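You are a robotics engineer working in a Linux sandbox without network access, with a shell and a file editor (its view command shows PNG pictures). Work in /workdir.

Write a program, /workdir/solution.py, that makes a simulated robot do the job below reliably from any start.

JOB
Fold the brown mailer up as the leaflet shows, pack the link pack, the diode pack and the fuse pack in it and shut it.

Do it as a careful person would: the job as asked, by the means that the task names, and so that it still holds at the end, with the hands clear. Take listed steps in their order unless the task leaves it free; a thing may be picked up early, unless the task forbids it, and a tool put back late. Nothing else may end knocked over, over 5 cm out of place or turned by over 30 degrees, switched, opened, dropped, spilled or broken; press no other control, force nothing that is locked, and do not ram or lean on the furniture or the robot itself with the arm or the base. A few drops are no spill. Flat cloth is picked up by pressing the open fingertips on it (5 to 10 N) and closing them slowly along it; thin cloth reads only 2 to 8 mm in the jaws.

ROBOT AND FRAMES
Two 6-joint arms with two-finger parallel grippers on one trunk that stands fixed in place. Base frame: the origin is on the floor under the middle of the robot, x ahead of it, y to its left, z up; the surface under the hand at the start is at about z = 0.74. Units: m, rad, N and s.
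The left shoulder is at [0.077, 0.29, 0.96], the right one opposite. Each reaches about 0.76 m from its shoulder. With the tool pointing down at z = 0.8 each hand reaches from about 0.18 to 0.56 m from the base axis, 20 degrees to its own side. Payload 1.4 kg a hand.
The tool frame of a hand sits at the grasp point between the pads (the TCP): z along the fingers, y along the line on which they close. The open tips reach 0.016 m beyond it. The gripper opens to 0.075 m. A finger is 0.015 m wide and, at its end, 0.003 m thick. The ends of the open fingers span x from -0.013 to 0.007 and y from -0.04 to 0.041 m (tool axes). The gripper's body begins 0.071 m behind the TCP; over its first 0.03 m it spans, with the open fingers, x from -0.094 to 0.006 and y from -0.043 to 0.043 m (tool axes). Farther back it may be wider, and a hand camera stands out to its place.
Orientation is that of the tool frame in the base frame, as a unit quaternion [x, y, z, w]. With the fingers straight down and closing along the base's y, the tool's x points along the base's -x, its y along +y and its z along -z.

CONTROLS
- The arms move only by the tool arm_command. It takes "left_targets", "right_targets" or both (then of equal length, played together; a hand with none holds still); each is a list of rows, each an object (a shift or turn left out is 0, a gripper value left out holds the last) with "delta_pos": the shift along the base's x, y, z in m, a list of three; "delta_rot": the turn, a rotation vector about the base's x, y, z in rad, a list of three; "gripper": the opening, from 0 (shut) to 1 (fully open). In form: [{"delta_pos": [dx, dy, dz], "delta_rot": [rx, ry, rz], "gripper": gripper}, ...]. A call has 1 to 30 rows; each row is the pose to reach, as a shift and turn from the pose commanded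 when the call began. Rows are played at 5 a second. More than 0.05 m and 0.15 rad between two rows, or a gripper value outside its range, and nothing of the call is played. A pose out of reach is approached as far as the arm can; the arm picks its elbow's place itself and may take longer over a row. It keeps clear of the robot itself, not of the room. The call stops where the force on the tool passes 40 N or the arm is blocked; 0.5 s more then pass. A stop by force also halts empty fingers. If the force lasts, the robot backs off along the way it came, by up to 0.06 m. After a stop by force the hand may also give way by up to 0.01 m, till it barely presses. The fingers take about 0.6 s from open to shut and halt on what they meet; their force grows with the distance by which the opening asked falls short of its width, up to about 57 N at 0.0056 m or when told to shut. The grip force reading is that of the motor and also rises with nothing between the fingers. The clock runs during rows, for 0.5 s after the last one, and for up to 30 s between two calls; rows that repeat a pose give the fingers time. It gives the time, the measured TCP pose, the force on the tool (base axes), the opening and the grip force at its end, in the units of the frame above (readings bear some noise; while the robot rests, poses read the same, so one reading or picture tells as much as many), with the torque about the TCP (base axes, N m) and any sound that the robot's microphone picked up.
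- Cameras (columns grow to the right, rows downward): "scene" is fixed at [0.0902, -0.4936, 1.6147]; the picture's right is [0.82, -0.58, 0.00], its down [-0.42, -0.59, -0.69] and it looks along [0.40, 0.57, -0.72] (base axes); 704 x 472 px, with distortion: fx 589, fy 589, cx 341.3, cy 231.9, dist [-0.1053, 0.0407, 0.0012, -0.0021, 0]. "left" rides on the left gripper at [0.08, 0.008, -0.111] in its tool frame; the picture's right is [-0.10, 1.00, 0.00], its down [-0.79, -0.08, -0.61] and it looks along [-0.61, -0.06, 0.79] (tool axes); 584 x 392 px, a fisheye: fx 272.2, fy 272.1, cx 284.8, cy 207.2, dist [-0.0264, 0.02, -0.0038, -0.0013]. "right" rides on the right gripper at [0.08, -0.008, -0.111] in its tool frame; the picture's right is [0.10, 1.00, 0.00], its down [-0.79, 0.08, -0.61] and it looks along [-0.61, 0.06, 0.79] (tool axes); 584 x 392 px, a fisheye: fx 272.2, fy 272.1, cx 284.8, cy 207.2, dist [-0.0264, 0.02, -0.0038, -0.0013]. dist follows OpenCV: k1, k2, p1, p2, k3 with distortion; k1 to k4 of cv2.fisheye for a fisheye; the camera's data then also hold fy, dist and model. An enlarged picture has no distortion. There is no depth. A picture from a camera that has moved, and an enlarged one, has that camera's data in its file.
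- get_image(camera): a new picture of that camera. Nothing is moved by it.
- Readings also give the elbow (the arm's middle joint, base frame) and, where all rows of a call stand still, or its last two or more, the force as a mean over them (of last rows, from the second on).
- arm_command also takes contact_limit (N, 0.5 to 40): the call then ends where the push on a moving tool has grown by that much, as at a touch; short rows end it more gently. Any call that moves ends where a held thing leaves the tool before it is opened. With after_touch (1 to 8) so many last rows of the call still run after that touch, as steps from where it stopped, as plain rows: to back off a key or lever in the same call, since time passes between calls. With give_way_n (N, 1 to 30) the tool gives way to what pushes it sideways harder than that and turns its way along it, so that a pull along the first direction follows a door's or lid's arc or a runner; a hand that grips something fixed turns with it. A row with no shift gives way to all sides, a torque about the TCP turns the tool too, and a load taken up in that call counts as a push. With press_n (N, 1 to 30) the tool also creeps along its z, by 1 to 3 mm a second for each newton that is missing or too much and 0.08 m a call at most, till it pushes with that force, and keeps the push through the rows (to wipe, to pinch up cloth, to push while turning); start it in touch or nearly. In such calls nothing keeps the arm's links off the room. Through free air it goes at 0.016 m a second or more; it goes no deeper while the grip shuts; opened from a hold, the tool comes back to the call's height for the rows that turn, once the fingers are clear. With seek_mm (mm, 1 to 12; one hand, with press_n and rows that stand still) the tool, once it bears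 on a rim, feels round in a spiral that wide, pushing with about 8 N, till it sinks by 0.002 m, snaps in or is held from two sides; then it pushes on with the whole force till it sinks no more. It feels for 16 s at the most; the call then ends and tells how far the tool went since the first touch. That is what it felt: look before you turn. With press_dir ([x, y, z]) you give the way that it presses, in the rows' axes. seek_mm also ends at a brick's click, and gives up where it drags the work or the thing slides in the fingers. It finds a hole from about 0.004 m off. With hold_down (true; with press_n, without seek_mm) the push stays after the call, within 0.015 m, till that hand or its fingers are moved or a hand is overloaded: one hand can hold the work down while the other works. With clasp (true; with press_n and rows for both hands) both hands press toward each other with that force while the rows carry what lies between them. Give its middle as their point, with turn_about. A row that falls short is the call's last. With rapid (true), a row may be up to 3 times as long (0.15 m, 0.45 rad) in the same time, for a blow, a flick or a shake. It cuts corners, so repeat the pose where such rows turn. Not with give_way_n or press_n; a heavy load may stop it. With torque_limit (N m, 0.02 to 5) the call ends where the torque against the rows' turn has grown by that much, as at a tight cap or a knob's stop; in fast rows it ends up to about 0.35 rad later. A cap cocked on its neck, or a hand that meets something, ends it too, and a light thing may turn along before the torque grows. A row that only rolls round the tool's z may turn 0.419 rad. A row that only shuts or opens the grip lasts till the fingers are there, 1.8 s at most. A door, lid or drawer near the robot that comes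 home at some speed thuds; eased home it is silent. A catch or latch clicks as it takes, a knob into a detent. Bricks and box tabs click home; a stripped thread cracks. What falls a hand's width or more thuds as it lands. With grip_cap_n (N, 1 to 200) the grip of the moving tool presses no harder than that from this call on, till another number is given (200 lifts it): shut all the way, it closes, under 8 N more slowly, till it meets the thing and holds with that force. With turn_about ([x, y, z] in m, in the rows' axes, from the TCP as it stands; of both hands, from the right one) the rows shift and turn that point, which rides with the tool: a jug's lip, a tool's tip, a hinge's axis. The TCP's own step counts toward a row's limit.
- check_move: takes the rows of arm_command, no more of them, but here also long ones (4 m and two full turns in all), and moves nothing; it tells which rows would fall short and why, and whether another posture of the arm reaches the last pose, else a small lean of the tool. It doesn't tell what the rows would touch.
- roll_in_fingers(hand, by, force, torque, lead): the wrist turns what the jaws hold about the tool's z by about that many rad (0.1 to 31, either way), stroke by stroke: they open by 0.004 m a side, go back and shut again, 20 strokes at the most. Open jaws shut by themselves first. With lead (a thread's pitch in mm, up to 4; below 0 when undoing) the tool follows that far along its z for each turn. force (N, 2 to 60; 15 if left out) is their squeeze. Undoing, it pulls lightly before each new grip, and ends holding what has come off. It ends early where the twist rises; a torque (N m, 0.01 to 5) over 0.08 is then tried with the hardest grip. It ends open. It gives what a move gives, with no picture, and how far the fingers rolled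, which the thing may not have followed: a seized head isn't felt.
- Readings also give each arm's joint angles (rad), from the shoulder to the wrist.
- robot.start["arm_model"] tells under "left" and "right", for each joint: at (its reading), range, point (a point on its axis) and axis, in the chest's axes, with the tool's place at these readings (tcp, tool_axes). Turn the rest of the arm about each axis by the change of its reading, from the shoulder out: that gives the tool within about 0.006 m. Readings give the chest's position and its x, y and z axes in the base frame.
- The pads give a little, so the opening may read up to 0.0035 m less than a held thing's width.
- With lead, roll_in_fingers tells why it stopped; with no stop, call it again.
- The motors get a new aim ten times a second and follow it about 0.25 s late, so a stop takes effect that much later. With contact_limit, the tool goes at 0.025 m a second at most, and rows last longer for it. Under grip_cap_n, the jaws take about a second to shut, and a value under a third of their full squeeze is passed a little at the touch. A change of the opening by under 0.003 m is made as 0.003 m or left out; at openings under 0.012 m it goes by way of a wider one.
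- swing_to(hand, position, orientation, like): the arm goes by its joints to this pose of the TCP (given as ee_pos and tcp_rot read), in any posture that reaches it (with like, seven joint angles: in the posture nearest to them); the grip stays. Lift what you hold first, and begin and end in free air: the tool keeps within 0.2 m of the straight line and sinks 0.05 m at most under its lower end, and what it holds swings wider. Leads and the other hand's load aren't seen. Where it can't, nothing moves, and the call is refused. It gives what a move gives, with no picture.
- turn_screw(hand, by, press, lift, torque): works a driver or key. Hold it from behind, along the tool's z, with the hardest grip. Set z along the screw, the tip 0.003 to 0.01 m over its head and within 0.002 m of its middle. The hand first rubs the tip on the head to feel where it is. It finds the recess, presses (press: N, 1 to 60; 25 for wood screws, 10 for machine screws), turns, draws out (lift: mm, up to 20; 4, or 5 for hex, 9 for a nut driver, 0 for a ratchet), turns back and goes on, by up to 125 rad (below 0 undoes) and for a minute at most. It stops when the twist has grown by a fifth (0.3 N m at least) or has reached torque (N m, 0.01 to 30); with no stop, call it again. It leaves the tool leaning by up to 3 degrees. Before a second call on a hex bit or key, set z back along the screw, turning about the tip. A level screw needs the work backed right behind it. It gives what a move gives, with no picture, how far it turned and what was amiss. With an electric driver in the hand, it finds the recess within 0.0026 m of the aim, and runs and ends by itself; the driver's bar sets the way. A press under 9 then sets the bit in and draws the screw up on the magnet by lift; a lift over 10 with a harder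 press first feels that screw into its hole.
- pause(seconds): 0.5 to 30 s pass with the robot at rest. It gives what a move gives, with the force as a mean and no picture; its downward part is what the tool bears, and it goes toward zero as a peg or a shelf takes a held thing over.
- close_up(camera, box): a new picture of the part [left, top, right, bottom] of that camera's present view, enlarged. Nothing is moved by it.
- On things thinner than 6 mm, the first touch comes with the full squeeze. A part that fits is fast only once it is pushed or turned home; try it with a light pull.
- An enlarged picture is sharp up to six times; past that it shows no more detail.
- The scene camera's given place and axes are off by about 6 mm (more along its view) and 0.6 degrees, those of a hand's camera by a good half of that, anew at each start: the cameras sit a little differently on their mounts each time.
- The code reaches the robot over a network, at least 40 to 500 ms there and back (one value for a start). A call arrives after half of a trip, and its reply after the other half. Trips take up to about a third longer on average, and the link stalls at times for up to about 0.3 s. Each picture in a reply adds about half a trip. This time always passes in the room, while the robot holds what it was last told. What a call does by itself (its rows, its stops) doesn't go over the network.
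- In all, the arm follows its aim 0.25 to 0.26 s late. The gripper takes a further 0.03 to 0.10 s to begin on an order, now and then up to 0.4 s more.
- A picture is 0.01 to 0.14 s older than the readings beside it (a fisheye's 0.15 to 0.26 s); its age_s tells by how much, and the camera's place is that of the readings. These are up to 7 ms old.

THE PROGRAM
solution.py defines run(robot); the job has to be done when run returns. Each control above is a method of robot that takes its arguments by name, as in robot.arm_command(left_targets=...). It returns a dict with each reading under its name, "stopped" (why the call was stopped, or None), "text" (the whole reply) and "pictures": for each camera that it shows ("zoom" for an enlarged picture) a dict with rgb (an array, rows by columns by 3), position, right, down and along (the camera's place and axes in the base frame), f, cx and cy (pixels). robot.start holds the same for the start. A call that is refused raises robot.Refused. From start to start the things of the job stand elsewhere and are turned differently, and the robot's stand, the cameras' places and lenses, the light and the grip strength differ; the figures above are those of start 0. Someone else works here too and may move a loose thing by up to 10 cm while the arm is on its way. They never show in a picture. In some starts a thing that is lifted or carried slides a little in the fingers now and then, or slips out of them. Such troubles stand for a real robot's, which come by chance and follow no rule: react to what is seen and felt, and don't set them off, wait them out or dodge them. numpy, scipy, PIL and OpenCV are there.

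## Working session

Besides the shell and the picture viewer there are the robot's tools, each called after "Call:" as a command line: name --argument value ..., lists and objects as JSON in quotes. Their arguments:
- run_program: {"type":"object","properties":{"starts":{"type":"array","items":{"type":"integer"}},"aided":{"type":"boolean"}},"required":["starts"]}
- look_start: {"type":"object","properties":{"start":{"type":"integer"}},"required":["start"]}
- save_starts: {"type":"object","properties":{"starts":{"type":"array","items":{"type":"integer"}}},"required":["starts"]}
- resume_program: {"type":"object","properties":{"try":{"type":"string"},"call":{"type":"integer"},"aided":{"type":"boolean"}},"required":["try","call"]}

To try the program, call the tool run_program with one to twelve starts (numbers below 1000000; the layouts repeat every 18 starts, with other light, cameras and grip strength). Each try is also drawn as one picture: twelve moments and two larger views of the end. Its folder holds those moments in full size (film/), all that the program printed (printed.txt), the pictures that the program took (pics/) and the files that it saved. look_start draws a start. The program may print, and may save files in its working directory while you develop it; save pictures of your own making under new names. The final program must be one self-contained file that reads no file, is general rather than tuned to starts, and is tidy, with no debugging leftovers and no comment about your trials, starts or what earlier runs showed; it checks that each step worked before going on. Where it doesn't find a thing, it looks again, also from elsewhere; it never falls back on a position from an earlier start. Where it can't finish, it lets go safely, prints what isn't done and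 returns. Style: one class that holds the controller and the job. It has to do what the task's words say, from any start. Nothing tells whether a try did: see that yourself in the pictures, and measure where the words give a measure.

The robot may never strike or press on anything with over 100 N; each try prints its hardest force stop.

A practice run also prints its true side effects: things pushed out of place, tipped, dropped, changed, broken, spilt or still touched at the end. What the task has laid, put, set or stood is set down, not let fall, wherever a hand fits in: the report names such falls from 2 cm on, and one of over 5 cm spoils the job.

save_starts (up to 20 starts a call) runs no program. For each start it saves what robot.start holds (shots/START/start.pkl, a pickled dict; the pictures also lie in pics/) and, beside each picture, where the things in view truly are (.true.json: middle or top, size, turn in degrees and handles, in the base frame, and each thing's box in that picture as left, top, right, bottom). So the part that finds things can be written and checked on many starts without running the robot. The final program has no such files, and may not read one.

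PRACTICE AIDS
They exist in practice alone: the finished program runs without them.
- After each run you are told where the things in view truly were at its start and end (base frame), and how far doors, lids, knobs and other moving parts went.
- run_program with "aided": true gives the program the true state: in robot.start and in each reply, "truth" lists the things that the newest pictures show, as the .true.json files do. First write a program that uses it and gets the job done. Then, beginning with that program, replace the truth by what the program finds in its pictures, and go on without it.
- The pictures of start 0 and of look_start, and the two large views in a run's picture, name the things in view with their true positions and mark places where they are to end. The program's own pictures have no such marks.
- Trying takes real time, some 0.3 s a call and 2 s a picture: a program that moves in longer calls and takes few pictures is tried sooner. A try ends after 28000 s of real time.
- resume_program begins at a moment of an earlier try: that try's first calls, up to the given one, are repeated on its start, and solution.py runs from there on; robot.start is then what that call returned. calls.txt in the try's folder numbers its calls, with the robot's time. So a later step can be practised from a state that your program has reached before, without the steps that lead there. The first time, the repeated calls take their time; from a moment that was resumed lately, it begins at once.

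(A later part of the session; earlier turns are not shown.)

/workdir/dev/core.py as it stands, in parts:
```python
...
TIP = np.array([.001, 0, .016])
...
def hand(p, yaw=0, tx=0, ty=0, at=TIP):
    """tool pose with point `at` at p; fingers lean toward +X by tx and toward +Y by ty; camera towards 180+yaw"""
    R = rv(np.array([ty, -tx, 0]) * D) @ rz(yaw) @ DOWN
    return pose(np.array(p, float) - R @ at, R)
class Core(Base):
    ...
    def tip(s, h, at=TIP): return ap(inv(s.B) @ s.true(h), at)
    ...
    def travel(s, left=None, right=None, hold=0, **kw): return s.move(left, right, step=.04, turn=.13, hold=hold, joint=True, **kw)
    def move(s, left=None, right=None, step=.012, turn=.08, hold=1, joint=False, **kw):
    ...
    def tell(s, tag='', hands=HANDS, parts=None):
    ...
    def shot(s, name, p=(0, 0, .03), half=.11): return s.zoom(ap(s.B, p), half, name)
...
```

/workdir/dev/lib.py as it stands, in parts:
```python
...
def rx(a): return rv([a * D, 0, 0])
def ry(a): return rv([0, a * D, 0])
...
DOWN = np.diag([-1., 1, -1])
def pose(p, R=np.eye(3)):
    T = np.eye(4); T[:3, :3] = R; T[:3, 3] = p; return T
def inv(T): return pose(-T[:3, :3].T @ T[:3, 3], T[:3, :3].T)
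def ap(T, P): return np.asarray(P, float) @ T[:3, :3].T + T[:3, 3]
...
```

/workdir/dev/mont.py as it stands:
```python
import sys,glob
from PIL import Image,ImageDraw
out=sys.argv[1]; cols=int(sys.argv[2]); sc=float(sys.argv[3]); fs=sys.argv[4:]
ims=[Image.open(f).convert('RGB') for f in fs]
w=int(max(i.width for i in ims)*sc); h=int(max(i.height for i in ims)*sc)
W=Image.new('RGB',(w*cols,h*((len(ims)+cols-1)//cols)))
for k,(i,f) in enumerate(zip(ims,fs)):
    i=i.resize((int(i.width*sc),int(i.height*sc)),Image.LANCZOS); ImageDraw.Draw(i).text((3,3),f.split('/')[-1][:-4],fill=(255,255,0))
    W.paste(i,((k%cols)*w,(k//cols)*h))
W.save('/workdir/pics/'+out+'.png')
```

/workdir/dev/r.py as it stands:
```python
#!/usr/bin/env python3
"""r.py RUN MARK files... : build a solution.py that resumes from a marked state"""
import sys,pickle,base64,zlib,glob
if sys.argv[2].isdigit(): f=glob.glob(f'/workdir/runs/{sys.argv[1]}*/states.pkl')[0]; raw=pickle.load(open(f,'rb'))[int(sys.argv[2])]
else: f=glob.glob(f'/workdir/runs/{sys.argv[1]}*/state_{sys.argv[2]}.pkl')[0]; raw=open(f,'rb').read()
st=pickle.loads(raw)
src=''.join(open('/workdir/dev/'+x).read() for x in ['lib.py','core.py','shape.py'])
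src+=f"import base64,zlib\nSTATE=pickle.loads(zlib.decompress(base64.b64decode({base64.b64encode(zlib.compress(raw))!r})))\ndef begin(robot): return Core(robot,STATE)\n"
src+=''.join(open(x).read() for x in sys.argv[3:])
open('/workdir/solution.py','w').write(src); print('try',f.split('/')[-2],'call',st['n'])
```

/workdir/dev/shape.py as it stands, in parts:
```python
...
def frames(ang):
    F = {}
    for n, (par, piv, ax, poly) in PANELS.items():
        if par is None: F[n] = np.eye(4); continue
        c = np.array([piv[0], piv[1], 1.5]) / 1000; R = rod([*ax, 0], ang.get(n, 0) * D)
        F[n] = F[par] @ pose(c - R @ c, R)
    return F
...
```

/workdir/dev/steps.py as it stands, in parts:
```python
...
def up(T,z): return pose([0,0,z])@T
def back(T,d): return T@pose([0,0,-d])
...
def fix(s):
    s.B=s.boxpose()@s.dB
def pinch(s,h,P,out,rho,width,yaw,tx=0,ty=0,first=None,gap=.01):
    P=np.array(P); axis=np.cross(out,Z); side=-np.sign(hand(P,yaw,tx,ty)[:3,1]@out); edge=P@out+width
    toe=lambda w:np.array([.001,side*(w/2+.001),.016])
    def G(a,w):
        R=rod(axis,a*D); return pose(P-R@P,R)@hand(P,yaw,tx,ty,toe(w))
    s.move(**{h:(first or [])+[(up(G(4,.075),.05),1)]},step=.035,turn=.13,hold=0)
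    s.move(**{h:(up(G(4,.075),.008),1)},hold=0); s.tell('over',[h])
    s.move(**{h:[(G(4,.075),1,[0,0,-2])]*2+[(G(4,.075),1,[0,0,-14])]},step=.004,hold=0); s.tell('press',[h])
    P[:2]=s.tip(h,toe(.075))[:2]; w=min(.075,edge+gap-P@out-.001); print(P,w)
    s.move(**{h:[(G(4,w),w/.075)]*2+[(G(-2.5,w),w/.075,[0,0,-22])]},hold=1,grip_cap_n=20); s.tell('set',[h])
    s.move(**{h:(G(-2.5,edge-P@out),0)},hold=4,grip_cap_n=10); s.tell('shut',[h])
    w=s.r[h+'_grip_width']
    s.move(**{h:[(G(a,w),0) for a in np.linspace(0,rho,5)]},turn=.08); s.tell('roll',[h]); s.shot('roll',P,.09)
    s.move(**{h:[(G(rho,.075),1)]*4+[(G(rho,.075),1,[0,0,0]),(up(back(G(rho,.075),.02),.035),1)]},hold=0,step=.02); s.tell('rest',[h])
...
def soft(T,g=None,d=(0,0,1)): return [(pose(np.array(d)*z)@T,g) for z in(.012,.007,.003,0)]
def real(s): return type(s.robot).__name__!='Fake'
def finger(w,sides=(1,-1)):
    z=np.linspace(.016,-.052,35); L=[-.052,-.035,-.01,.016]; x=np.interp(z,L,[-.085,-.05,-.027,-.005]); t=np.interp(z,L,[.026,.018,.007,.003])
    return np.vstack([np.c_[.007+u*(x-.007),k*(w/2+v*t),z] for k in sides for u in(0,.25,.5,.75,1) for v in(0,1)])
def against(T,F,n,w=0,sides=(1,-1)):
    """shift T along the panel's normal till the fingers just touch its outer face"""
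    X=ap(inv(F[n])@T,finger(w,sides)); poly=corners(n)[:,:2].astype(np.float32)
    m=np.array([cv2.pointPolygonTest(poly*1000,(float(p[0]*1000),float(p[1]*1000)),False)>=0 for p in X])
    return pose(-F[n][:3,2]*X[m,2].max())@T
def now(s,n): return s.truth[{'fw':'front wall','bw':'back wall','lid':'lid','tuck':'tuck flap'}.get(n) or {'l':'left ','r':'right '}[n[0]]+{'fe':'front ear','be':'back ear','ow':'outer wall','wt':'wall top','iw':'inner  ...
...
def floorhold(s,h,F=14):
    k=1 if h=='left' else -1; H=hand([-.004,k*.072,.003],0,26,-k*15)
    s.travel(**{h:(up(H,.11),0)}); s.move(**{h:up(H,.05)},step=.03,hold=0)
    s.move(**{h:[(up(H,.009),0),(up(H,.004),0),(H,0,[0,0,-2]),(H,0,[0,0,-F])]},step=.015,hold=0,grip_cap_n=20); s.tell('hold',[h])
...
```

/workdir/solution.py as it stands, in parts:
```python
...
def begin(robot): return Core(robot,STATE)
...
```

View /workdir/pics/out.png

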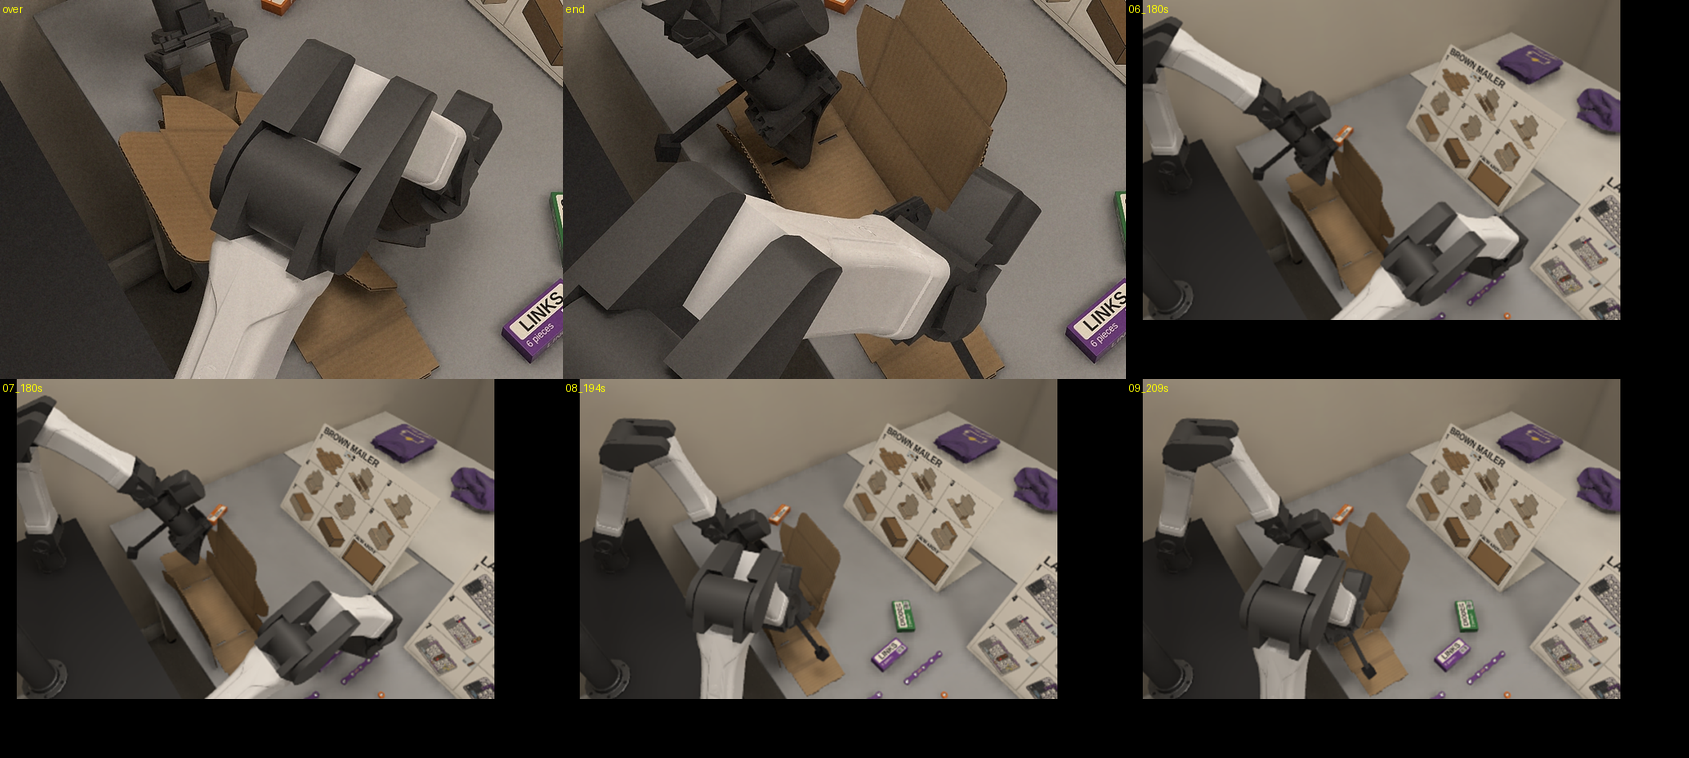

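```bash
cd /workdir; grep -n "pinch(" dev/e1[0-9].py | cut -c1-220; cat runs/015_start0/printed.txt | cut -c1-200 | tail -12; cat runs/022_start0/printed.txt | cut -c1-200 | head -12
```

```text
dev/e16.py:3:    pinch(s,'right',[.052,-.121,.003],[1,0,0],62,.066,90,0,0,gap=.004); fix(s)
#17 35 r tip=[-1.9 -202. 17.2] e=[-1.9 -6.2 -3.2] F=[1.9 3. -10.3] w=58.2,9.4 box=[2 -3],1,t0 riw=51 rwt=1
#19 open r tip=[-1.2 -207.5 22.5] e=[-1.2 -11.8 2.2] F=[1.5 3.3 -12.2] w=73.9,0.0 box=[2 -3],1,t0 riw=22 rwt=-1
#21 back r tip=[0.4 -209.3 13.2] e=[0.4 0.1 0.2] F=[0. -0. 0.2] w=74.9,0.1 box=[2 -3],1,t0 riw=22
#22 free r tip=[0.4 -209.3 13.2] e=[0.4 0.1 0.2] F=[0. -0. 0.2] w=74.9,0.0 box=[2 -3],1,t0 riw=22
#24 shut r tip=[-2.2 -211.6 -1.7] e=[-2.2 -4.7 -2.8] F=[0.2 1.4 -11.9] w=63.4,7.5 box=[3 -6],1,t0 riw=22
#25 12 r tip=[-4.3 -204.8 5.4] e=[-4.3 -1.8 -4.4] F=[0.9 0.9 -9.4] w=50.9,6.4 box=[2 -7],1,t0 riw=49 rwt=3
#26 24 r tip=[-4.9 -201. 10.2] e=[-4.9 -5.9 -3.5] F=[1.8 1.6 -9.5] w=44.2,6.1 box=[2 -7],1,t0 riw=68 rwt=1
#27 35 r tip=[-7.1 -193.4 10.8] e=[-7.1 -3.5 -5.4] F=[2.2 1.6 -12.1] w=34.2,0.0 box=[1 -7],2,t0 riw=91 rwt=2
#29 open r tip=[-5.7 -206.8 23.6] e=[-5.7 -21. 10.3] F=[0.9 4.2 -15.1] w=73.6,0.1 box=[1 -8],2,t0 riw=49 rwt=1
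#31 back r tip=[0.7 -210.2 13.4] e=[0.7 -0.8 0.4] F=[-0. 0. 0.] w=74.9,0.0 box=[3 -2],2,t0 riw=49
#32 wait r tip=[0.4 -210.9 14. ] e=[0.4 -1.4 1.1] F=[-0. 0. 0.] w=74.9,0.1 box=[3 -2],2,t0 riw=49
#33 wait r tip=[-0.1 -210.8 14.4] e=[-0.1 -1.3 1.5] F=[0. 0. 0.] w=74.9,0.1 box=[3 -2],2,t0 riw=49
#3 on l tip=[-4.5 134.9 2.3] e=[-4.5 -0.1 -0.7] F=[0.4 -0.8 -5.2] w=0.0,43.6 r tip=[-3.1 -138.7 2.6] e=[-3.1 -3.7 -0.4] F=[0.1 0.9 -5. ] w=0.0,40.6 box=[3 1],0,t0
#4 dragged l tip=[-53.9 129.4 2.9] e=[1.6 4.2 -0.1] F=[0.1 -0.5 -3.3] w=0.0,43.5 r tip=[-28.5 -146. 3.7] e=[-1.2 -2.6 0.7] F=[-0.1 0.7 -3. ] w=0.0,40.1 box=[-28 -6],4,t0
#5 off l tip=[-47.2 128.5 105.1] e=[8.2 3.3 2.1] F=[-1.3 0.1 1.2] w=0.0,43.9 r tip=[-22.1 -139.3 108. ] e=[5.1 4. 5. ] F=[-0.7 -0.6 0.7] w=0.0,39.9 box=[-28 -6],4,t0
#8 over r tip=[-91.9 -60.9 10.7] e=[-1.4 -0.9 -2.3] F=[0. 0. -0.1] w=74.9,0.0 box=[3 1],-0,t0
#10 shut r tip=[-94.8 -63.4 0.9] e=[-7.3 -3.4 -0.2] F=[0.6 0.9 -19.2] w=66.2,8.1 box=[1 1],-0,t0
#11 roll r tip=[-82.1 -64.5 20.9] e=[-4.7 -4.5 -4.9] F=[4.2 1.2 -13.4] w=60.8,13.1 box=[2 1],-0,t0 fw=44
#12 rest r tip=[-66.7 -63.9 76.9] e=[1.3 3. -0.8] F=[0.4 -0.8 1.5] w=74.9,0.2 box=[2 1],-0,t0 fw=17
#14 over r tip=[90.8 -117.1 13.6] e=[-0.7 0.9 0.6] F=[0.1 -0.3 -1.2] w=74.9,0.0 box=[3 1],-0,t0
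#16 shut r tip=[91.7 -116. -1.6] e=[5.2 2. -2.9] F=[-0. 0.4 -13.2] w=45.4,0.0 box=[2 2],-0,t0
#17 roll r tip=[58.4 -115.9 -1.1] e=[-5.7 2.1 -25.1] F=[-5.4 -1.4 -11.1] w=0.0,8.2 box=[0 2],-1,t0 fw=17
#18 rest r tip=[56.2 -110.9 88.1] e=[2.7 7.1 6.7] F=[-0.8 -0.5 -0.2] w=74.6,0.1 box=[-1 2],-1,t0 fw=17
#22 round r tip=[150.3 -108.6 63.3] e=[-1.7 0.7 -0.3] F=[0.1 -0. 0.1] w=74.6,0.0 box=[3 1],-0,t0
```

```bash
cd /workdir; cat runs/015_start0/printed.txt | cut -c1-170 | head -10; tail -32 runs/015_start0/solution.py | cut -c1-240; echo ------; tail -12 runs/022_start0/solution.py | cut -c1-220
```

```text
#2 free r tip=[-0.6 -208.8 11.7] e=[-0.6 0.6 -1.3] F=[0.1 0. -0.8] w=74.9,0.0 box=[3 1],0,t0
#4 shut r tip=[-1.9 -211.3 -1.6] e=[-1.9 -4.4 -2.7] F=[0.1 1.4 -12.1] w=62.1,9.2 box=[3 -2],0,t0 riw=1 rwt=-1
#5 12 r tip=[-1. -209.3 6.8] e=[-1. -6.9 -2.9] F=[0.6 1.5 -10.2] w=61.8,7.1 box=[3 -2],0,t0 riw=14 rwt=1
#6 24 r tip=[-1.7 -206.8 12.9] e=[-1.7 -6.6 -3.1] F=[1.8 2.3 -8.8] w=59.5,11.6 box=[3 -2],0,t0 riw=26 rwt=1
#7 35 r tip=[-1.6 -202.8 17.5] e=[-1.6 -6.6 -3.2] F=[1.9 3.1 -9.8] w=59.5,11.1 box=[3 -2],0,t0 riw=37 rwt=1
#9 open r tip=[-1.4 -207.5 22.4] e=[-1.4 -11.3 1.7] F=[1.5 3.3 -11.7] w=73.9,0.1 box=[3 -2],0,t0 riw=14 rwt=-1
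#11 back r tip=[0.4 -209.7 13.6] e=[0.4 -0.3 0.6] F=[0. 0.1 -0.2] w=74.9,0.0 box=[3 -2],0,t0 riw=14
#12 free r tip=[0.2 -209.5 13.7] e=[0.2 -0. 0.7] F=[0. 0.1 -0.3] w=74.9,0.0 box=[3 -2],0,t0 riw=14
#14 shut r tip=[-2.2 -210.7 -1.4] e=[-2.2 -3.7 -2.5] F=[0.3 1.3 -11.5] w=63.4,9.2 box=[2 -4],1,t0 riw=13
#15 12 r tip=[-1.5 -210.3 7. ] e=[-1.5 -7.3 -2.8] F=[0.9 1.1 -9.9] w=58.9,13.6 box=[2 -3],1,t0 riw=28
    PANELS[_k + 'lw'] = ('lid', (0, 92 * _s), (_s, 0), _f(_wing))
def frames(ang):
    F = {}
    for n, (par, piv, ax, poly) in PANELS.items():
        if par is None: F[n] = np.eye(4); continue
        c = np.array([piv[0], piv[1], 1.5]) / 1000; R = rod([*ax, 0], ang.get(n, 0) * D)
        F[n] = F[par] @ pose(c - R @ c, R)
    return F
def corners(n, z=1.5): return np.array([(x, y, z) for x, y in PANELS[n][3]]) / 1000
def on(ang, n, x, y, z=1.5): return ap(frames(ang)[n], np.array([x, y, z]) / 1000)
def begin(robot):
    s=Core(robot)
    s.B=s.boxpose()@pose([-.0029,-.0006,0])
    s.off={'left':np.array([-0.0112, -0.0121, 0.0047, 0.0009, -0.0279, -0.0542]),'right':np.array([-0.0047, -0.0032, -0.0054, 0.0194, 0.0073, -0.0238])}
    return s
def main(robot):
    s=begin(robot); Y=-.171
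    R=lambda z,a,w,y=Y:hand([0,y,z],0,0,-a,np.array([.001,w/2+.001,.016]))
    W=lambda:s.r['right_grip_width']
    s.jump('right',R(.05,-3,.075))
    for k in range(3):
        s.move(right=(R(.015,-3,.075),1),hold=2); s.tell('free',['right'])
        s.move(right=[(R(.003,-3,.075),1,[0,0,-2]),(R(.003,-3,.075),1,[0,0,-18])],step=.004,hold=1)
        s.move(right=(R(.003,-3,.07),0),hold=5,grip_cap_n=9); s.tell('shut',['right'])
        for a in [12,24,35]:
            s.move(right=(R(.003,a,W()),0),turn=.06,hold=1); s.tell(f'{a}',['right'])
        s.pic('right',f'p{k}')
        s.move(right=(R(.003,35,W()),1),hold=3); s.tell('open',['right'])
        s.move(right=(R(.005,35,.075),1,[0,0,0]),hold=1)
        s.move(right=(R(.015,-3,.075),1),hold=2); s.tell('back',['right'])
    for i in range(2): s.take(robot.pause(seconds=10)); s.tell('wait',['right'])
    s.pic('right','p3')
------
    s.move(right=(wing(147,-28,-12),0,s.need('right')),hold=2); s.tell('more',['right'])
    s.move(right=[(wing(120,-20,-8),0,push(120,2)),(wing(87,-10,-3),0,push(87,0,2))]); s.tell('back',['right'])
    T=wing(87,-10,-3); s.move(right=[(T,.5,[0,0,0])]*3+[(back(T,.06),.5)],step=.02); s.tell('free',['right'])
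def main(robot):
    s=begin(robot); s.dB=inv(s.boxpose())@s.B
    drag(s,.375,.04); fix(s)
    s.move(left=hand([-.06,.22,.16],-40,15,-20),step=.035,turn=.13,hold=0)
    pinch(s,'right',[-.052,-.06,.003],[-1,0,0],42,.069,90,0,20); fix(s)
    pinch(s,'right',[.053,-.118,.003],[1,0,0],62,.065,90,0,0); fix(s)
    s.shot('a',half=.16)
    s.move(right=(hand([.06,-.2,.16],45,0,30),1),step=.035,turn=.13,hold=0)
    backwall(s,30); s.shot('b',half=.2)
```

```bash
cd /workdir; cat >> dev/steps.py <<'E'
def across(p,ty,tx,at=TIP):
    R=rx(ty)@ry(-tx)@DOWN; return pose(np.array(p,float)-R@at,R)
def raise_side(s,h,tx=20):
    k=1 if h=='left' else -1; c=h[0]
    pinch(s,h,[0,k*.171,.003],[0,k,0],42,.0665,0,tx,0)
    if real(s) and now(s,c+'iw')<12: raise SystemExit
    P=lambda y,z,ty=52:across([0,k*y,z],-k*ty,tx*.6)
    A=lambda a:P(.106+.047*np.cos(a*D)+.003*np.sin(a*D),.003+.047*np.sin(a*D),np.interp(a,[30,90],[55,50]))
    n=lambda a,f:np.array([0,-k*np.sin(a*D),np.cos(a*D)])*f
    s.travel(**{h:[(P(.255,.07,25),0),(P(.258,.03),0)]}); s.move(**{h:soft(P(.252,.007),0)},step=.02,hold=0); s.tell('under',[h])
    s.move(**{h:[(P(.215,.008),0,n(45,.5)),(P(.17,.016),0,n(55,1.5)),(A(35),0,n(55,2)),(A(55),0,n(60,2)),(A(75),0,n(75,2.5)),(A(92),0,n(90,3.5))]},step=.01,hold=8); s.tell('wall',[h])
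    s.move(**{h:[(A(70),0,n(70,1)),(A(50),0,n(50,0)),(P(.185,.04,58),0)]},step=.02,hold=0); s.tell('rest',[h])
def vee(h,phi,psi,d,tx,extra=0):
    k=1 if h=='left' else -1; c=h[0]; F=frames({c+'ow':phi,c+'wt':(psi-phi)/2,c+'iw':(psi-phi)/2})
    A=ap(F[c+'ow'],[0,k*(.1683-d),0]); B=ap(F[c+'iw'],[0,k*(.175+d),0]); v=B-A; w=np.linalg.norm(v)
    T=across((A+B)/2,-k*np.arctan2(v[2],-k*v[1])/D,tx); half=(180-psi+phi)/2*D
    return T,min(1,(w+extra)/.075),T[:3,2]*5*np.sin(half)*min(1,(psi-phi)/90)+[0,-k*2.5*np.clip((phi-55)/35,0,1.2),0]
def roll_side(s,h,tx=20):
    T,g,f=vee(h,50,75,.033,tx*.6)
    s.move(**{h:[(back(T,.02),1),(back(T,.02),1),(T,g)]},step=.02,hold=0); s.tell('vee',[h])
    s.move(**{h:[vee(h,*a) for a in((70,105,.034,tx*.7),(90,140,.036,tx*.8),(91,180,.038,tx))]},step=.008); s.tell('180',[h]); s.shot('v180',(0,-.05,.04),.14)
    s.move(**{h:[vee(h,*a) for a in((91,205,.04,tx),(90,230,.043,tx))]},step=.008); s.tell('230',[h])
    s.move(**{h:[vee(h,*a) for a in((90,245,.044,tx),(90,255,.045,tx))]},step=.008); s.tell('255',[h])
    T=vee(h,90,270,.045,tx)[0]; s.move(**{h:(T,0,[0,0,0])},hold=6,grip_cap_n=30); s.tell('squeeze',[h]); print([k for k in s.last if 'sound' in k or 'heard' in k],s.last['text'][-150:])
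    s.move(**{h:[(T,.5)]*4+[(up(T,.07),.5)]},step=.025); s.tell('free',[h]); s.shot('side',(0,-.05,.04),.14)
E
cat > dev/e23.py <<'E'
def main(robot):
    s=begin(robot); fix(s); s.ang={'fw':76,'bw':64,'lid':5,'rlw':44,'rfe':97,'rbe':97}; s.held=('riw','row','rwt')
    raise_side(s,'right',24); roll_side(s,'right',24)
E
python3 dev/r.py 034 83 dev/steps.py dev/e23.py; python3 dev/dry.py 0
```

```text
  .. near right call 80 {'fw': -1, 'rfe': -1}
dry ok, t= 70
Traceback (most recent call last):
  File "/workdir/dev/r.py", line 4, in <module>
    if sys.argv[2].isdigit(): f=glob.glob(f'/workdir/runs/{sys.argv[1]}*/states.pkl')[0]; raw=pickle.load(open(f,'rb'))[int(sys.argv[2])]
                                                                                              ~~~~~~~~~~~~~~~~~~~~~~~~~^^^^^^^^^^^^^^^^^^
KeyError: 83
```

```bash
cd /workdir; python3 dev/r.py 034 82 dev/steps.py dev/e23.py && python3 dev/dry.py 0
```

```text
try 034_start0 call 82
  !! deck right 1 t=6.2
[-0.0302 -0.188   0.003 ] 0.058462228882625616
  !! deck right -35 t=8.4
  .. near right call 88 {'fw': -1, 'rfe': -1}
  !! aimed gap 29 call 88 row 14/15
  !! deck right -35 t=11.2
  !! deck right -6 t=13.4
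  !! arm gap 12 t=14.4
  !! deck right 2 t=17.4
Traceback (most recent call last):
  File "/workdir/dev/dry.py", line 139, in <module>
    ns['run'](f); print('dry ok, t=',round(f.t))
    ~~~~~~~~~^^^
  File "<string>", line 215, in run
  File "<string>", line 374, in main
  File "<string>", line 366, in roll_side
  File "<string>", line 182, in move
AssertionError: ('IK short', 'right', 0, np.float64(1.4423), array([-0.0073,  1.8483,  1.7237, -1.5359,  0.5699,  2.0595]), array([-0.005 , -0.1587,  0.048 ]))
```

```bash
cd /workdir; python3 - <<'E'
s=open('dev/steps.py').read()
a=s.index('def vee(')
s=s[:a]+'''def vee(h,phi,psi,r,ty,tx,w=None,X=-.006):
    k=1 if h=='left' else -1; c=h[0]; F=frames({c+'ow':phi,c+'wt':(psi-phi)/2,c+'iw':(psi-phi)/2})
    B=ap(F[c+'iw'],[X,k*(.175+r),0]); w=(.1047-k*B[1])/np.cos(ty*D) if w is None else w
    T=across(B,-k*ty,tx,np.array([.001,-k*w/2,.016])); f=F[c+'iw'][:3,2]*np.clip((psi-phi-20)/40,0,2.5)
    return T,min(1,w/.075),f+[0,-k*(3.5 if phi>=90 else 0)*min(1,(psi-170)/50),0]
def roll_side(s,h,tx=20):
    k=1 if h=='left' else -1; T,g,f=vee(h,52,72,.03,25,tx*.6,.075)
    s.move(**{h:[(pose([0,k*.035,0])@T,1)]},step=.02,hold=0); s.tell('vee',[h])
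    s.move(**{h:[vee(h,*a,.075) for a in((62,105,.03,25,tx*.7),(72,140,.036,25,tx),(80,170,.04,25,tx))]},step=.01); s.tell('170',[h]); s.shot('v170',(0,-.05,.04),.14)
    s.move(**{h:[vee(h,*a) for a in((90,195,.042,25,tx),(90,230,.044,15,tx))]},step=.007); s.tell('230',[h])
    s.move(**{h:[vee(h,*a) for a in((90,245,.045,8,tx),(90,255,.045,4,tx))]},step=.008); s.tell('255',[h])
    T=vee(h,90,270,.045,0,tx)[0]; s.move(**{h:(T,0,[0,0,0])},hold=6,grip_cap_n=30); s.tell('squeeze',[h]); print({k:v for k,v in s.last.items() if 'sound' in k or 'hear' in k})
    s.move(**{h:[(T,.5)]*4+[(up(T,.07),.5)]},step=.025); s.tell('free',[h]); s.shot('side',(0,-.05,.04),.14)
'''
s=s.replace("pinch(s,h,[0,k*.171,.003],[0,k,0],42,.0665,0,tx,0)","pinch(s,h,[-.01,k*.171,.003],[0,k,0],38,.0665,0,12,0)")
s=s.replace("P[:2]=s.tip(h,toe(.075))[:2]; w=","P[:2]=s.tip(h,toe(.075))[:2] if real(s) else P[:2]; w=")
open('dev/steps.py','w').write(s)
E
sed -i 's/,24)/,20)/g' dev/e23.py; python3 dev/r.py 034 82 dev/steps.py dev/e23.py && python3 dev/dry.py 0 v | cut -c1-100
```

```text
try 034_start0 call 82
#84 over r tip=[-10. -209.5 13.7] e=[-0. -0.1 -0. ] F=[-0. 0. -0.] w=75.0,0 box=[1 0],0,t0 lfe=-14 f
#85 press r tip=[-30.4 -220.4 -11.1] e=[-20.4 -11. -16.8] F=[-0. -0. -0.] w=75.0,0 box=[1 0],0,t0 lf
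[-0.01  -0.171  0.003] 0.075
#86 set r tip=[-48.8 -231.9 -22.6] e=[-38.8 -22.5 -23.9] F=[-0. -0. -0.] w=75.0,0 box=[1 0],0,t0 lfe
#87 shut r tip=[-50.4 -227.8 -24. ] e=[-40.4 -22.6 -25.5] F=[-0. 0. -0.] w=0.0,0 box=[1 0],0,t0 lfe=
  .. near right call 88 {'rfe': -1, 'rbe': -1, 'rlw': 2}
  !! aimed gap 24 call 88 row 14/15
  !! arm gap 20 t=14.2
#88 roll r tip=[-11. -131.3 -56.7] e=[-1. 40.5 -60.3] F=[-0. 0. 0.] w=0.0,0 box=[1 0],0,t0 lfe=-14 f
#90 rest r tip=[-14.2 -189.3 77.1] e=[-0.1 0. 0. ] F=[-0. 0. 0.] w=75.0,0 box=[1 0],0,t0 lfe=-14 fw=
#92 under r tip=[-1.1 -251.5 7.1] e=[-1.1 0.5 0.1] F=[0. 0. 0.] w=0.0,0 box=[1 0],0,t0 lfe=-14 fw=76
#93 wall r tip=[-1.5 -99.2 57.1] e=[-1.5 8.1 7.1] F=[-0. -0. 0.] w=0.0,0 box=[1 0],0,t0 lfe=-14 fw=7
#94 rest r tip=[0. -185.1 40. ] e=[0. -0.1 -0. ] F=[-0. -0. 0.] w=0.0,0 box=[1 0],0,t0 lfe=-14 fw=76
#95 vee r tip=[-6.1 -226. 70.9] e=[-0.1 0.1 -0. ] F=[-0. -0. 0.] w=75.0,0 box=[1 0],0,t0 lfe=-14 fw=
#96 170 r tip=[-11. -109.1 58.6] e=[-5. -3.6 -5.1] F=[0. 0. -0.] w=75.0,0 box=[1 0],0,t0 lfe=-14 fw=
#98 230 r tip=[-7.8 -80.5 31.1] e=[-1.8 5.6 -0.1] F=[0. 0. -0.] w=38.5,0 box=[1 0],0,t0 lfe=-14 fw=7
#99 255 r tip=[-5.4 -87.5 24.5] e=[0.6 6.6 0.9] F=[-0. 0. -0.] w=21.3,0 box=[1 0],0,t0 lfe=-14 fw=76
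  .. near right call 100 {'rfe': 0}
#100 squeeze r tip=[-6.1 -99.7 21.6] e=[-0.1 0.2 -0. ] F=[-0. -0. 0.] w=0.0,0 box=[1 0],0,t0 lfe=-14
{}
#101 free r tip=[-6.1 -99.7 91.6] e=[-0.1 0.2 -0. ] F=[-0. -0. 0.] w=37.5,0 box=[1 0],0,t0 lfe=-14 f
dry ok, t= 46
```

Call:
resume_program --try "034_start0" --call 82 --aided true

```text
start 0: the program ran to its end; ended at 241 s after 11 calls; force stops 1, the hardest at 40 N; side effects: mailer is still touched; mailer right inner is still touched; picture: runs/035_start0/film.png
truly, at the start (base frame, m): brown mailer middle [0.42, 0.045, 0.741], turned -96.0 degrees; link pack middle [0.505, -0.244, 0.748], turned 4.0 degrees; brown mailer inside top [0.424, 0.045, 0.743], turned -96.0 degrees; diode pack middle [0.607, -0.185, 0.748], turned 57.0 degrees; fuse pack middle [0.552, 0.317, 0.748], turned -154.0 degrees; brown mailer left front ear middle [0.346, 0.178, 0.741], turned to -0.0 degrees (shut 90.0, open 0.0); brown mailer front wall middle [0.332, 0.054, 0.741], turned to 0.0 degrees (shut 90.0, open 0.0); brown mailer left outer wall middle [0.434, 0.181, 0.741], turned to -0.0 degrees (shut 90.0, open 0.0); brown mailer left wall top middle [0.438, 0.216, 0.741], turned to 0.0 degrees (shut 90.0, open 0.0); brown mailer left inner wall middle [0.441, 0.251, 0.741], turned to 0.0 degrees (shut 90.0, open 0.0); brown mailer right front ear middle [0.321, -0.07, 0.741], turned to -0.0 degrees (shut 90.0, open 0.0); two-stud strip middle [0.36, -0.405, 0.745], turned -5.0 degrees; brown mailer left back ear middle [0.52, 0.161, 0.741], turned to 0.0 degrees (shut 90.0, open 0.0); brown mailer back wall middle [0.509, 0.036, 0.741], turned to -0.0 degrees (shut 90.0, open 0.0); brown mailer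 right outer wall middle [0.407, -0.09, 0.741], turned to -0.0 degrees (shut 90.0, open 0.0); three-stud strip middle [0.4, -0.35, 0.745], turned 1.0 degrees
truly, at the end (base frame, m): brown mailer middle [0.359, 0.024, 0.741], turned -94.0 degrees; link pack middle [0.505, -0.244, 0.748], turned 4.0 degrees; brown mailer inside top [0.363, 0.023, 0.743], turned -94.0 degrees; diode pack middle [0.607, -0.185, 0.748], turned 57.0 degrees; fuse pack middle [0.552, 0.317, 0.748], turned -154.0 degrees; brown mailer right wall top middle [0.347, -0.142, 0.77], turned to 6.3 degrees (shut 90.0, open 0.0); brown mailer right inner wall middle [0.346, -0.162, 0.798], turned to 25.3 degrees (shut 90.0, open 0.0); brown mailer right outer wall middle [0.35, -0.109, 0.755], turned to 24.0 degrees (shut 90.0, open 0.0); brown mailer left outer wall middle [0.369, 0.159, 0.742], turned to 0.1 degrees (shut 90.0, open 0.0); brown mailer left front ear middle [0.299, 0.153, 0.77], turned to -14.3 degrees (shut 90.0, open 0.0); brown mailer front wall middle [0.296, 0.028, 0.773], turned to 76.4 degrees (shut 90.0, open 0.0); brown mailer right front ear middle [0.313, -0.07, 0.778], turned to 96.5 degrees (shut 90.0, open 0.0); brown mailer right back ear middle [0.401, -0.076, 0.781], turned to 97.5 degrees (shut 90.0, open 0.0); brown mailer left wall top middle [0.372, 0.195, 0.742], turned to -0.8 degrees (shut 90.0, open 0.0); brown mailer left back ear middle [0.44, 0.143, 0.769], turned to -1.1 degrees (shut 90.0, open 0.0); brown mailer back wall middle [0.431, 0.019, 0.771], turned to 62.6 degrees (shut 90.0, open 0.0)
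truly, parts that move: brown mailer left front ear turns from 90 (shut) to 0 (open) degrees: -0 at the start, -14.4 to -0 on the way, -14.3 at the end; brown mailer front wall turns from 90 (shut) to 0 (open) degrees: 0 at the start, 0 to 86.9 on the way, 76.4 at the end; brown mailer left outer wall turns from 90 (shut) to 0 (open) degrees: -0 at the start, -0.4 to 0.2 on the way, 0.1 at the end; brown mailer left wall top turns from 90 (shut) to 0 (open) degrees: 0 at the start, -1.1 to 0 on the way, -0.8 at the end; brown mailer left inner wall turns from 90 (shut) to 0 (open) degrees: 0 at the start, 0 to 1.3 on the way, 0.8 at the end; brown mailer right front ear turns from 90 (shut) to 0 (open) degrees: -0 at the start, -14.4 to 171 on the way, 96.5 at the end; brown mailer left back ear turns from 90 (shut) to 0 (open) degrees: 0 at the start, -10.8 to 0 on the way, -1.1 at the end; brown mailer back wall turns from 90 (shut) to 0 (open) degrees: -0 at the start, -0 to 141.3 on the way, 62.6 at the end
#84 over r tip=[-14.9 -211.3 12.2] e=[-4.9 -1.9 -1.4] F=[0.3 0. -0.6] w=74.9,0.1 box=[1 0],0,t0 lfe=-14 fw=76 lwt=-1 rfe=97 lbe=-1 bw=64
#85 press r tip=[-13.9 -210.4 4.8] e=[-3.9 -1. -0.9] F=[0.6 -0. -13.7] w=74.9,0.1 box=[1 0],0,t0 lfe=-14 fw=76 lwt=-1 rfe=97 lbe=-1 bw=64
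[-0.0138 -0.172   0.003 ] 0.07452560260228147
#86 set r tip=[-15. -210.7 1.4] e=[-1.3 -0.5 0.1] F=[0.7 0.4 -12.6] w=74.9,0.1 box=[1 0],0,t0 lfe=-14 fw=76 lwt=-1 rfe=97 lbe=-1 bw=64
#87 shut r tip=[-15.9 -208.4 0.2] e=[-2.1 -2.7 -1.3] F=[0.4 1. -18.2] w=62.4,11.7 box=[1 0],0,t0 lfe=-14 fw=76 lwt=-1 rfe=97 lbe=-1 bw=64 rwt=-1 riw=1
#88 roll r tip=[-15.8 -198.5 20.6] e=[-2. -1.2 -2.2] F=[1.4 3.8 -13. ] w=58.9,8.6 box=[1 0],0,t0 lfe=-14 fw=76 lwt=-1 rfe=97 lbe=-1 bw=64 riw=40 rbe=103
#90 rest r tip=[-15. -186.6 76.4] e=[2.9 3.7 -0.7] F=[-0.5 -0.2 0.6] w=74.9,0.1 box=[1 0],0,t0 lfe=-14 fw=76 lwt=-1 rfe=97 lbe=-1 bw=64 rwt=-1 riw=12 rbe=98
#92 under r tip=[-3.4 -252.3 5.1] e=[-3.4 -0.3 -1.9] F=[0.2 0.4 -0.3] w=0.0,16.1 box=[1 -1],0,t0 lfe=-14 fw=76 lwt=-1 lbe=-1 bw=62 rwt=-1 riw=12
STOPPED stopped in row 12 (left hand): the force on the tool passed its limit at 40 N (the readings are from after the stop); the commanded pose is now the measured one
#93 STOP l tip=[-10.8 73.1 6. ] e=[0. 0. 0.] F=[0. 0. 0.] w=0.0,0.1 r tip=[0.9 -168.2 25.4] e=[0. 0. 0.] F=[0. 0. 0.] w=0.0,16.0 box=[2 2],0,t0 lfe=-14 fw=76 lwt=-1 rfe=96 lbe=-1 bw=63 row=24 rwt=6 riw=25 rbe=98
```

```bash
cd /workdir; grep -i -n "sound\|click\|hear" runs/035*/text.txt | head; python3 dev/mont.py out 3 0.8 runs/035_start0/roll.png runs/035_start0/v170.png runs/035_start0/side.png
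```

```text
Traceback (most recent call last):
  File "/workdir/dev/mont.py", line 4, in <module>
    ims=[Image.open(f).convert('RGB') for f in fs]
         ~~~~~~~~~~^^^
    fp = builtins.open(filename, "rb")
FileNotFoundError: [Errno 2] No such file or directory: 'runs/035_start0/v170.png'
```

View /workdir/pics/out.png

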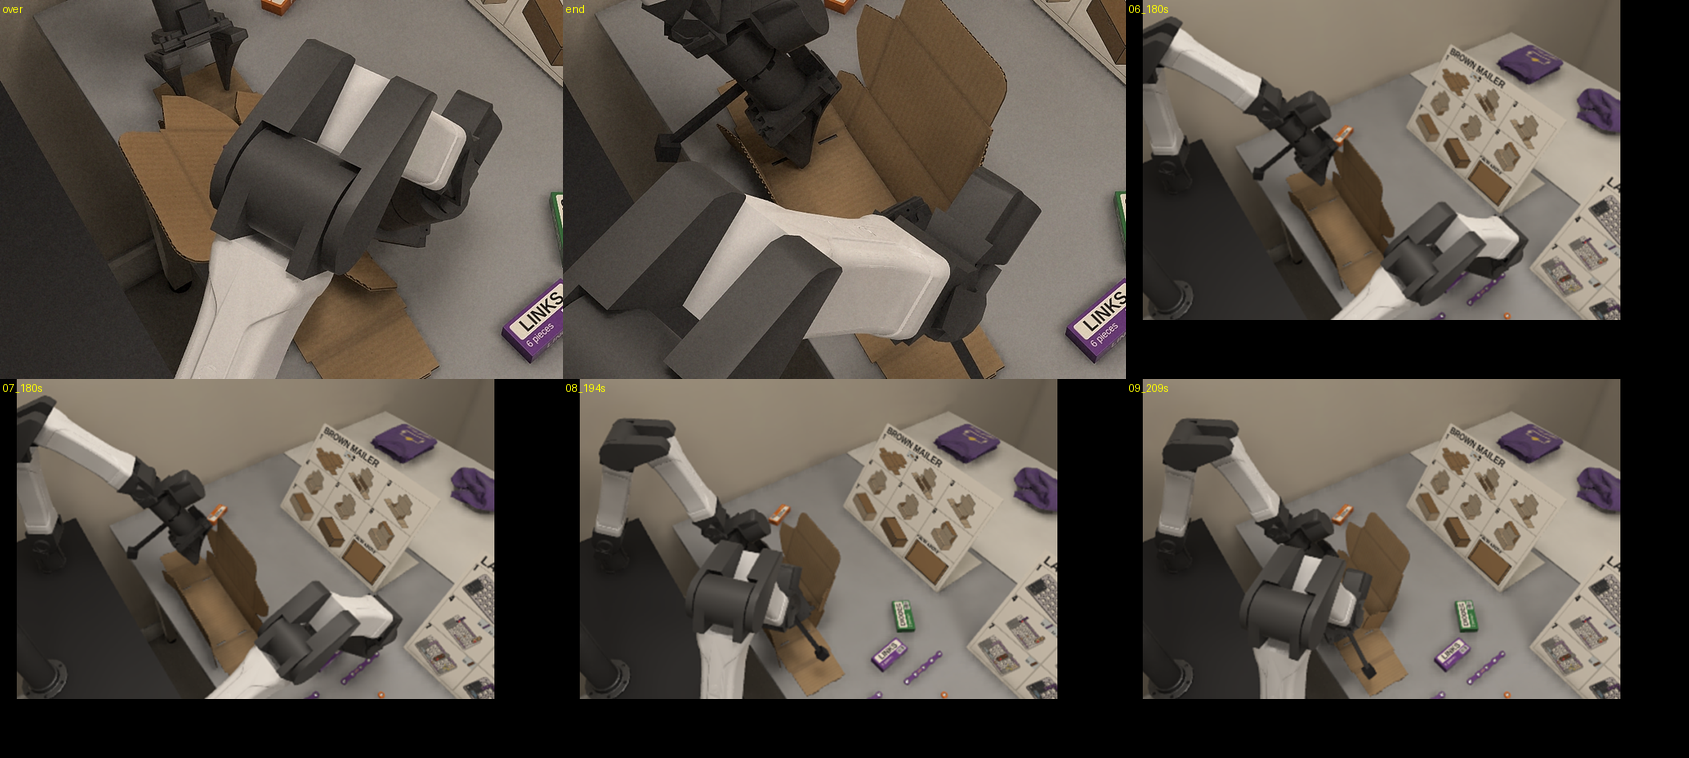

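```bash
cd /workdir; grep -h "^===\|left_contact_force" runs/035*/text.txt | paste - - | cut -c1-120; grep -h "^===\|left_contact_force" runs/034*/text.txt | paste - - | cut -c1-90 | sed -n '3,28p'; tail -25 runs/035*/text.txt | cut -c1-200
```

```text
=== 83 None	left_contact_force: [-2.5, 3.0, 25.4]
=== 84 None	left_contact_force: [-2.4, 3.4, 26.4]
=== 85 None	left_contact_force: [-2.0, 3.6, 25.6]
=== 86 None	left_contact_force: [-3.4, 2.6, 25.3]
=== 87 None	left_contact_force: [-3.3, 2.5, 25.2]
=== 88 None	left_contact_force: [-2.4, 2.3, 26.7]
=== 89 None	=== 90 None
left_contact_force: [-3.9, 2.8, 25.9]	=== 91 None
left_contact_force: [-3.3, 2.5, 26.3]	=== 92 None
left_contact_force: [-3.6, 3.8, 25.6]	=== 93 stopped in row 12 (left hand): the force on the tool passed its limit at 40
left_contact_force: [-1.4, 2.0, 4.6]	
=== 58 None	left_contact_force: [-4.0, -1.6, 1.3]
=== 59 None	left_contact_force: [-1.0, 1.1, 31.3]
=== 60 None	left_contact_force: [-0.7, 0.0, 32.1]
=== 61 None	left_contact_force: [-1.7, 0.2, 32.7]
=== 62 None	left_contact_force: [-0.7, -0.1, 32.0]
=== 63 None	left_contact_force: [-1.2, 0.7, 32.8]
=== 64 None	left_contact_force: [-3.1, -0.7, 32.3]
=== 65 None	left_contact_force: [-2.0, 0.6, 33.9]
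=== 66 None	left_contact_force: [-1.6, 0.5, 32.9]
=== 67 None	=== 68 None
left_contact_force: [-1.8, 2.1, 32.3]	=== 69 None
left_contact_force: [-0.6, -0.4, -2.4]	=== 70 None
left_contact_force: [6.0, -2.3, 0.3]	=== 71 None
left_contact_force: [0.5, -0.4, 2.6]	=== 72 None
left_contact_force: [-3.8, 2.7, 26.1]	=== 73 None
left_contact_force: [-3.8, 2.3, 26.1]	=== 74 None
left_contact_force: [-3.8, 2.5, 26.5]	=== 75 None
left_contact_force: [-2.9, 2.9, 26.2]	=== 76 None
left_contact_force: [-4.0, 3.1, 25.5]	=== 77 None
left_contact_force: [-3.7, 3.5, 26.4]	=== 78 None
left_contact_force: [-3.4, 2.8, 26.5]	=== 79 None
left_contact_force: [-3.0, 4.1, 25.9]	=== 80 None
left_contact_force: [-3.4, 2.4, 25.7]	=== 81 None
left_contact_force: [-3.6, 2.3, 26.4]	=== 82 None
left_contact_force: [-2.7, 3.7, 25.8]	=== 83 None
chest position: [-0.0002, 0.0001, 0.9602]
chest axes: [[1.0, 0.0, 0.0004], [0.0, 1.0, 0.0], [-0.0004, 0.0, 1.0]]
=== 93 stopped in row 12 (left hand): the force on the tool passed its limit at 40 N (the readings are from after the stop); the commanded pose is now the measured one
t: 240.4
left_ee_pos: [0.3495, 0.0962, 0.7608]
left_tcp_rot: [0.007, 0.966, -0.134, 0.222]
left_contact_force: [-1.4, 2.0, 4.6]
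left_wrist_torque: [-0.05, 0.04, 0.02]
left_grip_width: 0.0
left_finger_force: 0.1
left_joint angles: [0.55, 0.428, 0.0, 2.382, -0.192, 1.571, 0.534]
left_elbow: [0.17, 0.2321, 1.2]
right_ee_pos: [0.3449, -0.1551, 0.7783]
right_tcp_rot: [0.084, 0.885, 0.442, 0.118]
right_contact_force: [-3.4, 1.5, 2.2]
right_wrist_torque: [0.08, 0.01, 0.0]
right_grip_width: 0.0
right_finger_force: 16.0
right_joint angles: [0.024, 0.559, 0.0, 2.475, -0.372, 0.714, 0.436]
right_elbow: [0.2199, -0.296, 1.1839]
right joints allow a turn about the tool's z of: [1.571, -2.618]
chest position: [0.0, 0.0002, 0.9602]
chest axes: [[1.0, 0.0001, 0.0001], [-0.0001, 1.0, 0.0], [-0.0001, 0.0, 1.0]]
stops so far: 1, the hardest at 40 N
stopped in row 12 (left hand): the force on the tool passed its limit at 40 N (the readings are from after the stop); the commanded pose is now the measured one
```

```bash
cd /workdir; python3 - <<'E'
s=open('dev/steps.py').read()
a=s.index('def raise_side('); b=s.index('def vee('); c=s.index('def roll_side(')
s=s[:a]+s[b:c]+'''def ground(T,w=0,z=.003): return up(T,z-ap(T,finger(w))[:,2].min())
def raise_side(s,h,tx=20):
    k=1 if h=='left' else -1; c=h[0]
    pinch(s,h,[-.01,k*.171,.003],[0,k,0],42,.0665,0,12,0)
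    if real(s) and now(s,c+'iw')<10: raise SystemExit
def roll_side(s,h,tx=20):
    k=1 if h=='left' else -1; c=h[0]; X=-.006
    G=lambda y,z,ty=52:ground(across([X,k*y,0],-k*ty,tx*.5),0,z)
    def P(phi,psi,r,ty,w,f):
        F=frames({c+'ow':phi,c+'wt':(psi-phi)*.4,c+'iw':(psi-phi)*.6})
        T=across(ap(F[c+'iw'],[X,k*(.175+r),0]),-k*ty,tx*np.interp(psi,[40,130],[.5,1]),np.array([.001,-k*w/2,.016]))
        return against(T,F,c+'iw',w,(-k,)),w/.075,F[c+'iw'][:3,2]*f+[0,-k*.5,0]
    s.travel(**{h:[(G(.255,.07,25),0),(G(.258,.03),0)]}); s.move(**{h:soft(G(.25,.004),0)},step=.02,hold=0); s.tell('under',[h])
    s.move(**{h:[(G(.222,.004),0,[0,-k*.8,.5])]+[P(*a) for a in((8,30,.047,52,0,.5),(20,52,.045,48,0,.8),(34,80,.044,40,0,1.1),(48,108,.042,30,.04,1.5))]},step=.01,hold=0); s.tell('108',[h])
    s.move(**{h:[P(*a) for a in((60,135,.042,25,.075,1.8),(68,155,.043,25,.075,2))]},step=.01); s.tell('155',[h]); s.shot('v170',(0,-.05,.04),.14)
    s.move(**{h:[vee(h,90,185,.043,25,tx)]},step=.007); s.tell('185',[h])
    s.move(**{h:[vee(h,*a) for a in((90,205,.043,22,tx),(90,230,.044,15,tx))]},step=.007); s.tell('230',[h])
    s.move(**{h:[vee(h,*a) for a in((90,245,.045,8,tx),(90,255,.045,4,tx))]},step=.008); s.tell('255',[h])
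    T=vee(h,90,270,.045,0,tx)[0]; s.move(**{h:(T,0,[0,0,0])},hold=6,grip_cap_n=30); s.tell('squeeze',[h]); print({k:v for k,v in s.last.items() if 'sound' in k or 'hear' in k})
    s.move(**{h:[(T,.5)]*4+[(up(T,.07),.5)]},step=.025); s.tell('free',[h]); s.shot('side',(0,-.05,.04),.14)
'''
s=s.replace("H=hand([-.004,k*.072,.003],0,26,-k*15)","H=ground(hand([-.004,k*.072,.003],0,26,-k*15))")
open('dev/steps.py','w').write(s)
E
cat > dev/e23.py <<'E'
def main(robot):
    s=begin(robot); fix(s); s.ang={'fw':76,'bw':64,'lid':5,'rlw':44,'rfe':97,'rbe':97}; s.held=('riw','row','rwt')
    s.move(left=(up(inv(s.B)@s.aim['left'],.003),0,[0,0,-10])); print(s.r['left_contact_force'])
    raise_side(s,'right'); roll_side(s,'right'); print(s.r['left_contact_force'])
E
python3 dev/r.py 034 82 dev/steps.py dev/e23.py && python3 dev/dry.py 0 v | cut -c1-100 | tail -14
```

```text
try 034_start0 call 82
#89 roll r tip=[-8.6 -126.8 -63.5] e=[1.4 45. -67.1] F=[-0. -0. 0.] w=0.0,0 box=[1 0],0,t0 lfe=-14 f
#91 rest r tip=[-14.2 -186.5 78.3] e=[-0.1 0. 0. ] F=[-0. 0. 0.] w=75.0,0 box=[1 0],0,t0 lfe=-14 fw=
#93 under r tip=[-7.2 -249.6 6.9] e=[-1.2 0.4 -0.1] F=[0. 0. 0.] w=0.0,0 box=[1 0],0,t0 lfe=-14 fw=7
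#94 108 r tip=[-6.7 -151.5 90.7] e=[-0.7 6.3 3. ] F=[-0. 0. -0.] w=40.0,0 box=[1 0],0,t0 lfe=-14 fw=
#95 155 r tip=[-10.2 -121.2 71.6] e=[-4.2 1.4 -2.4] F=[-0. -0. 0.] w=75.0,0 box=[1 0],0,t0 lfe=-14 f
#97 185 r tip=[-10.7 -81.3 53.3] e=[-4.7 -1.3 -4. ] F=[-0. 0. -0.] w=54.5,0 box=[1 0],0,t0 lfe=-14 f
#98 230 r tip=[-7.8 -80.5 31.1] e=[-1.8 5.6 -0.1] F=[-0. -0. 0.] w=38.5,0 box=[1 0],0,t0 lfe=-14 fw=
#99 255 r tip=[-5.4 -87.5 24.5] e=[0.6 6.6 0.9] F=[0. 0. -0.] w=21.3,0 box=[1 0],0,t0 lfe=-14 fw=76 
  .. near right call 100 {'rfe': 0}
#100 squeeze r tip=[-6.1 -99.7 21.6] e=[-0.1 0.2 -0. ] F=[-0. -0. 0.] w=0.0,0 box=[1 0],0,t0 lfe=-14
{}
#101 free r tip=[-6.1 -99.7 91.6] e=[-0.1 0.2 -0. ] F=[-0. -0. 0.] w=37.5,0 box=[1 0],0,t0 lfe=-14 f
[0, 0, 0]
dry ok, t= 42
```

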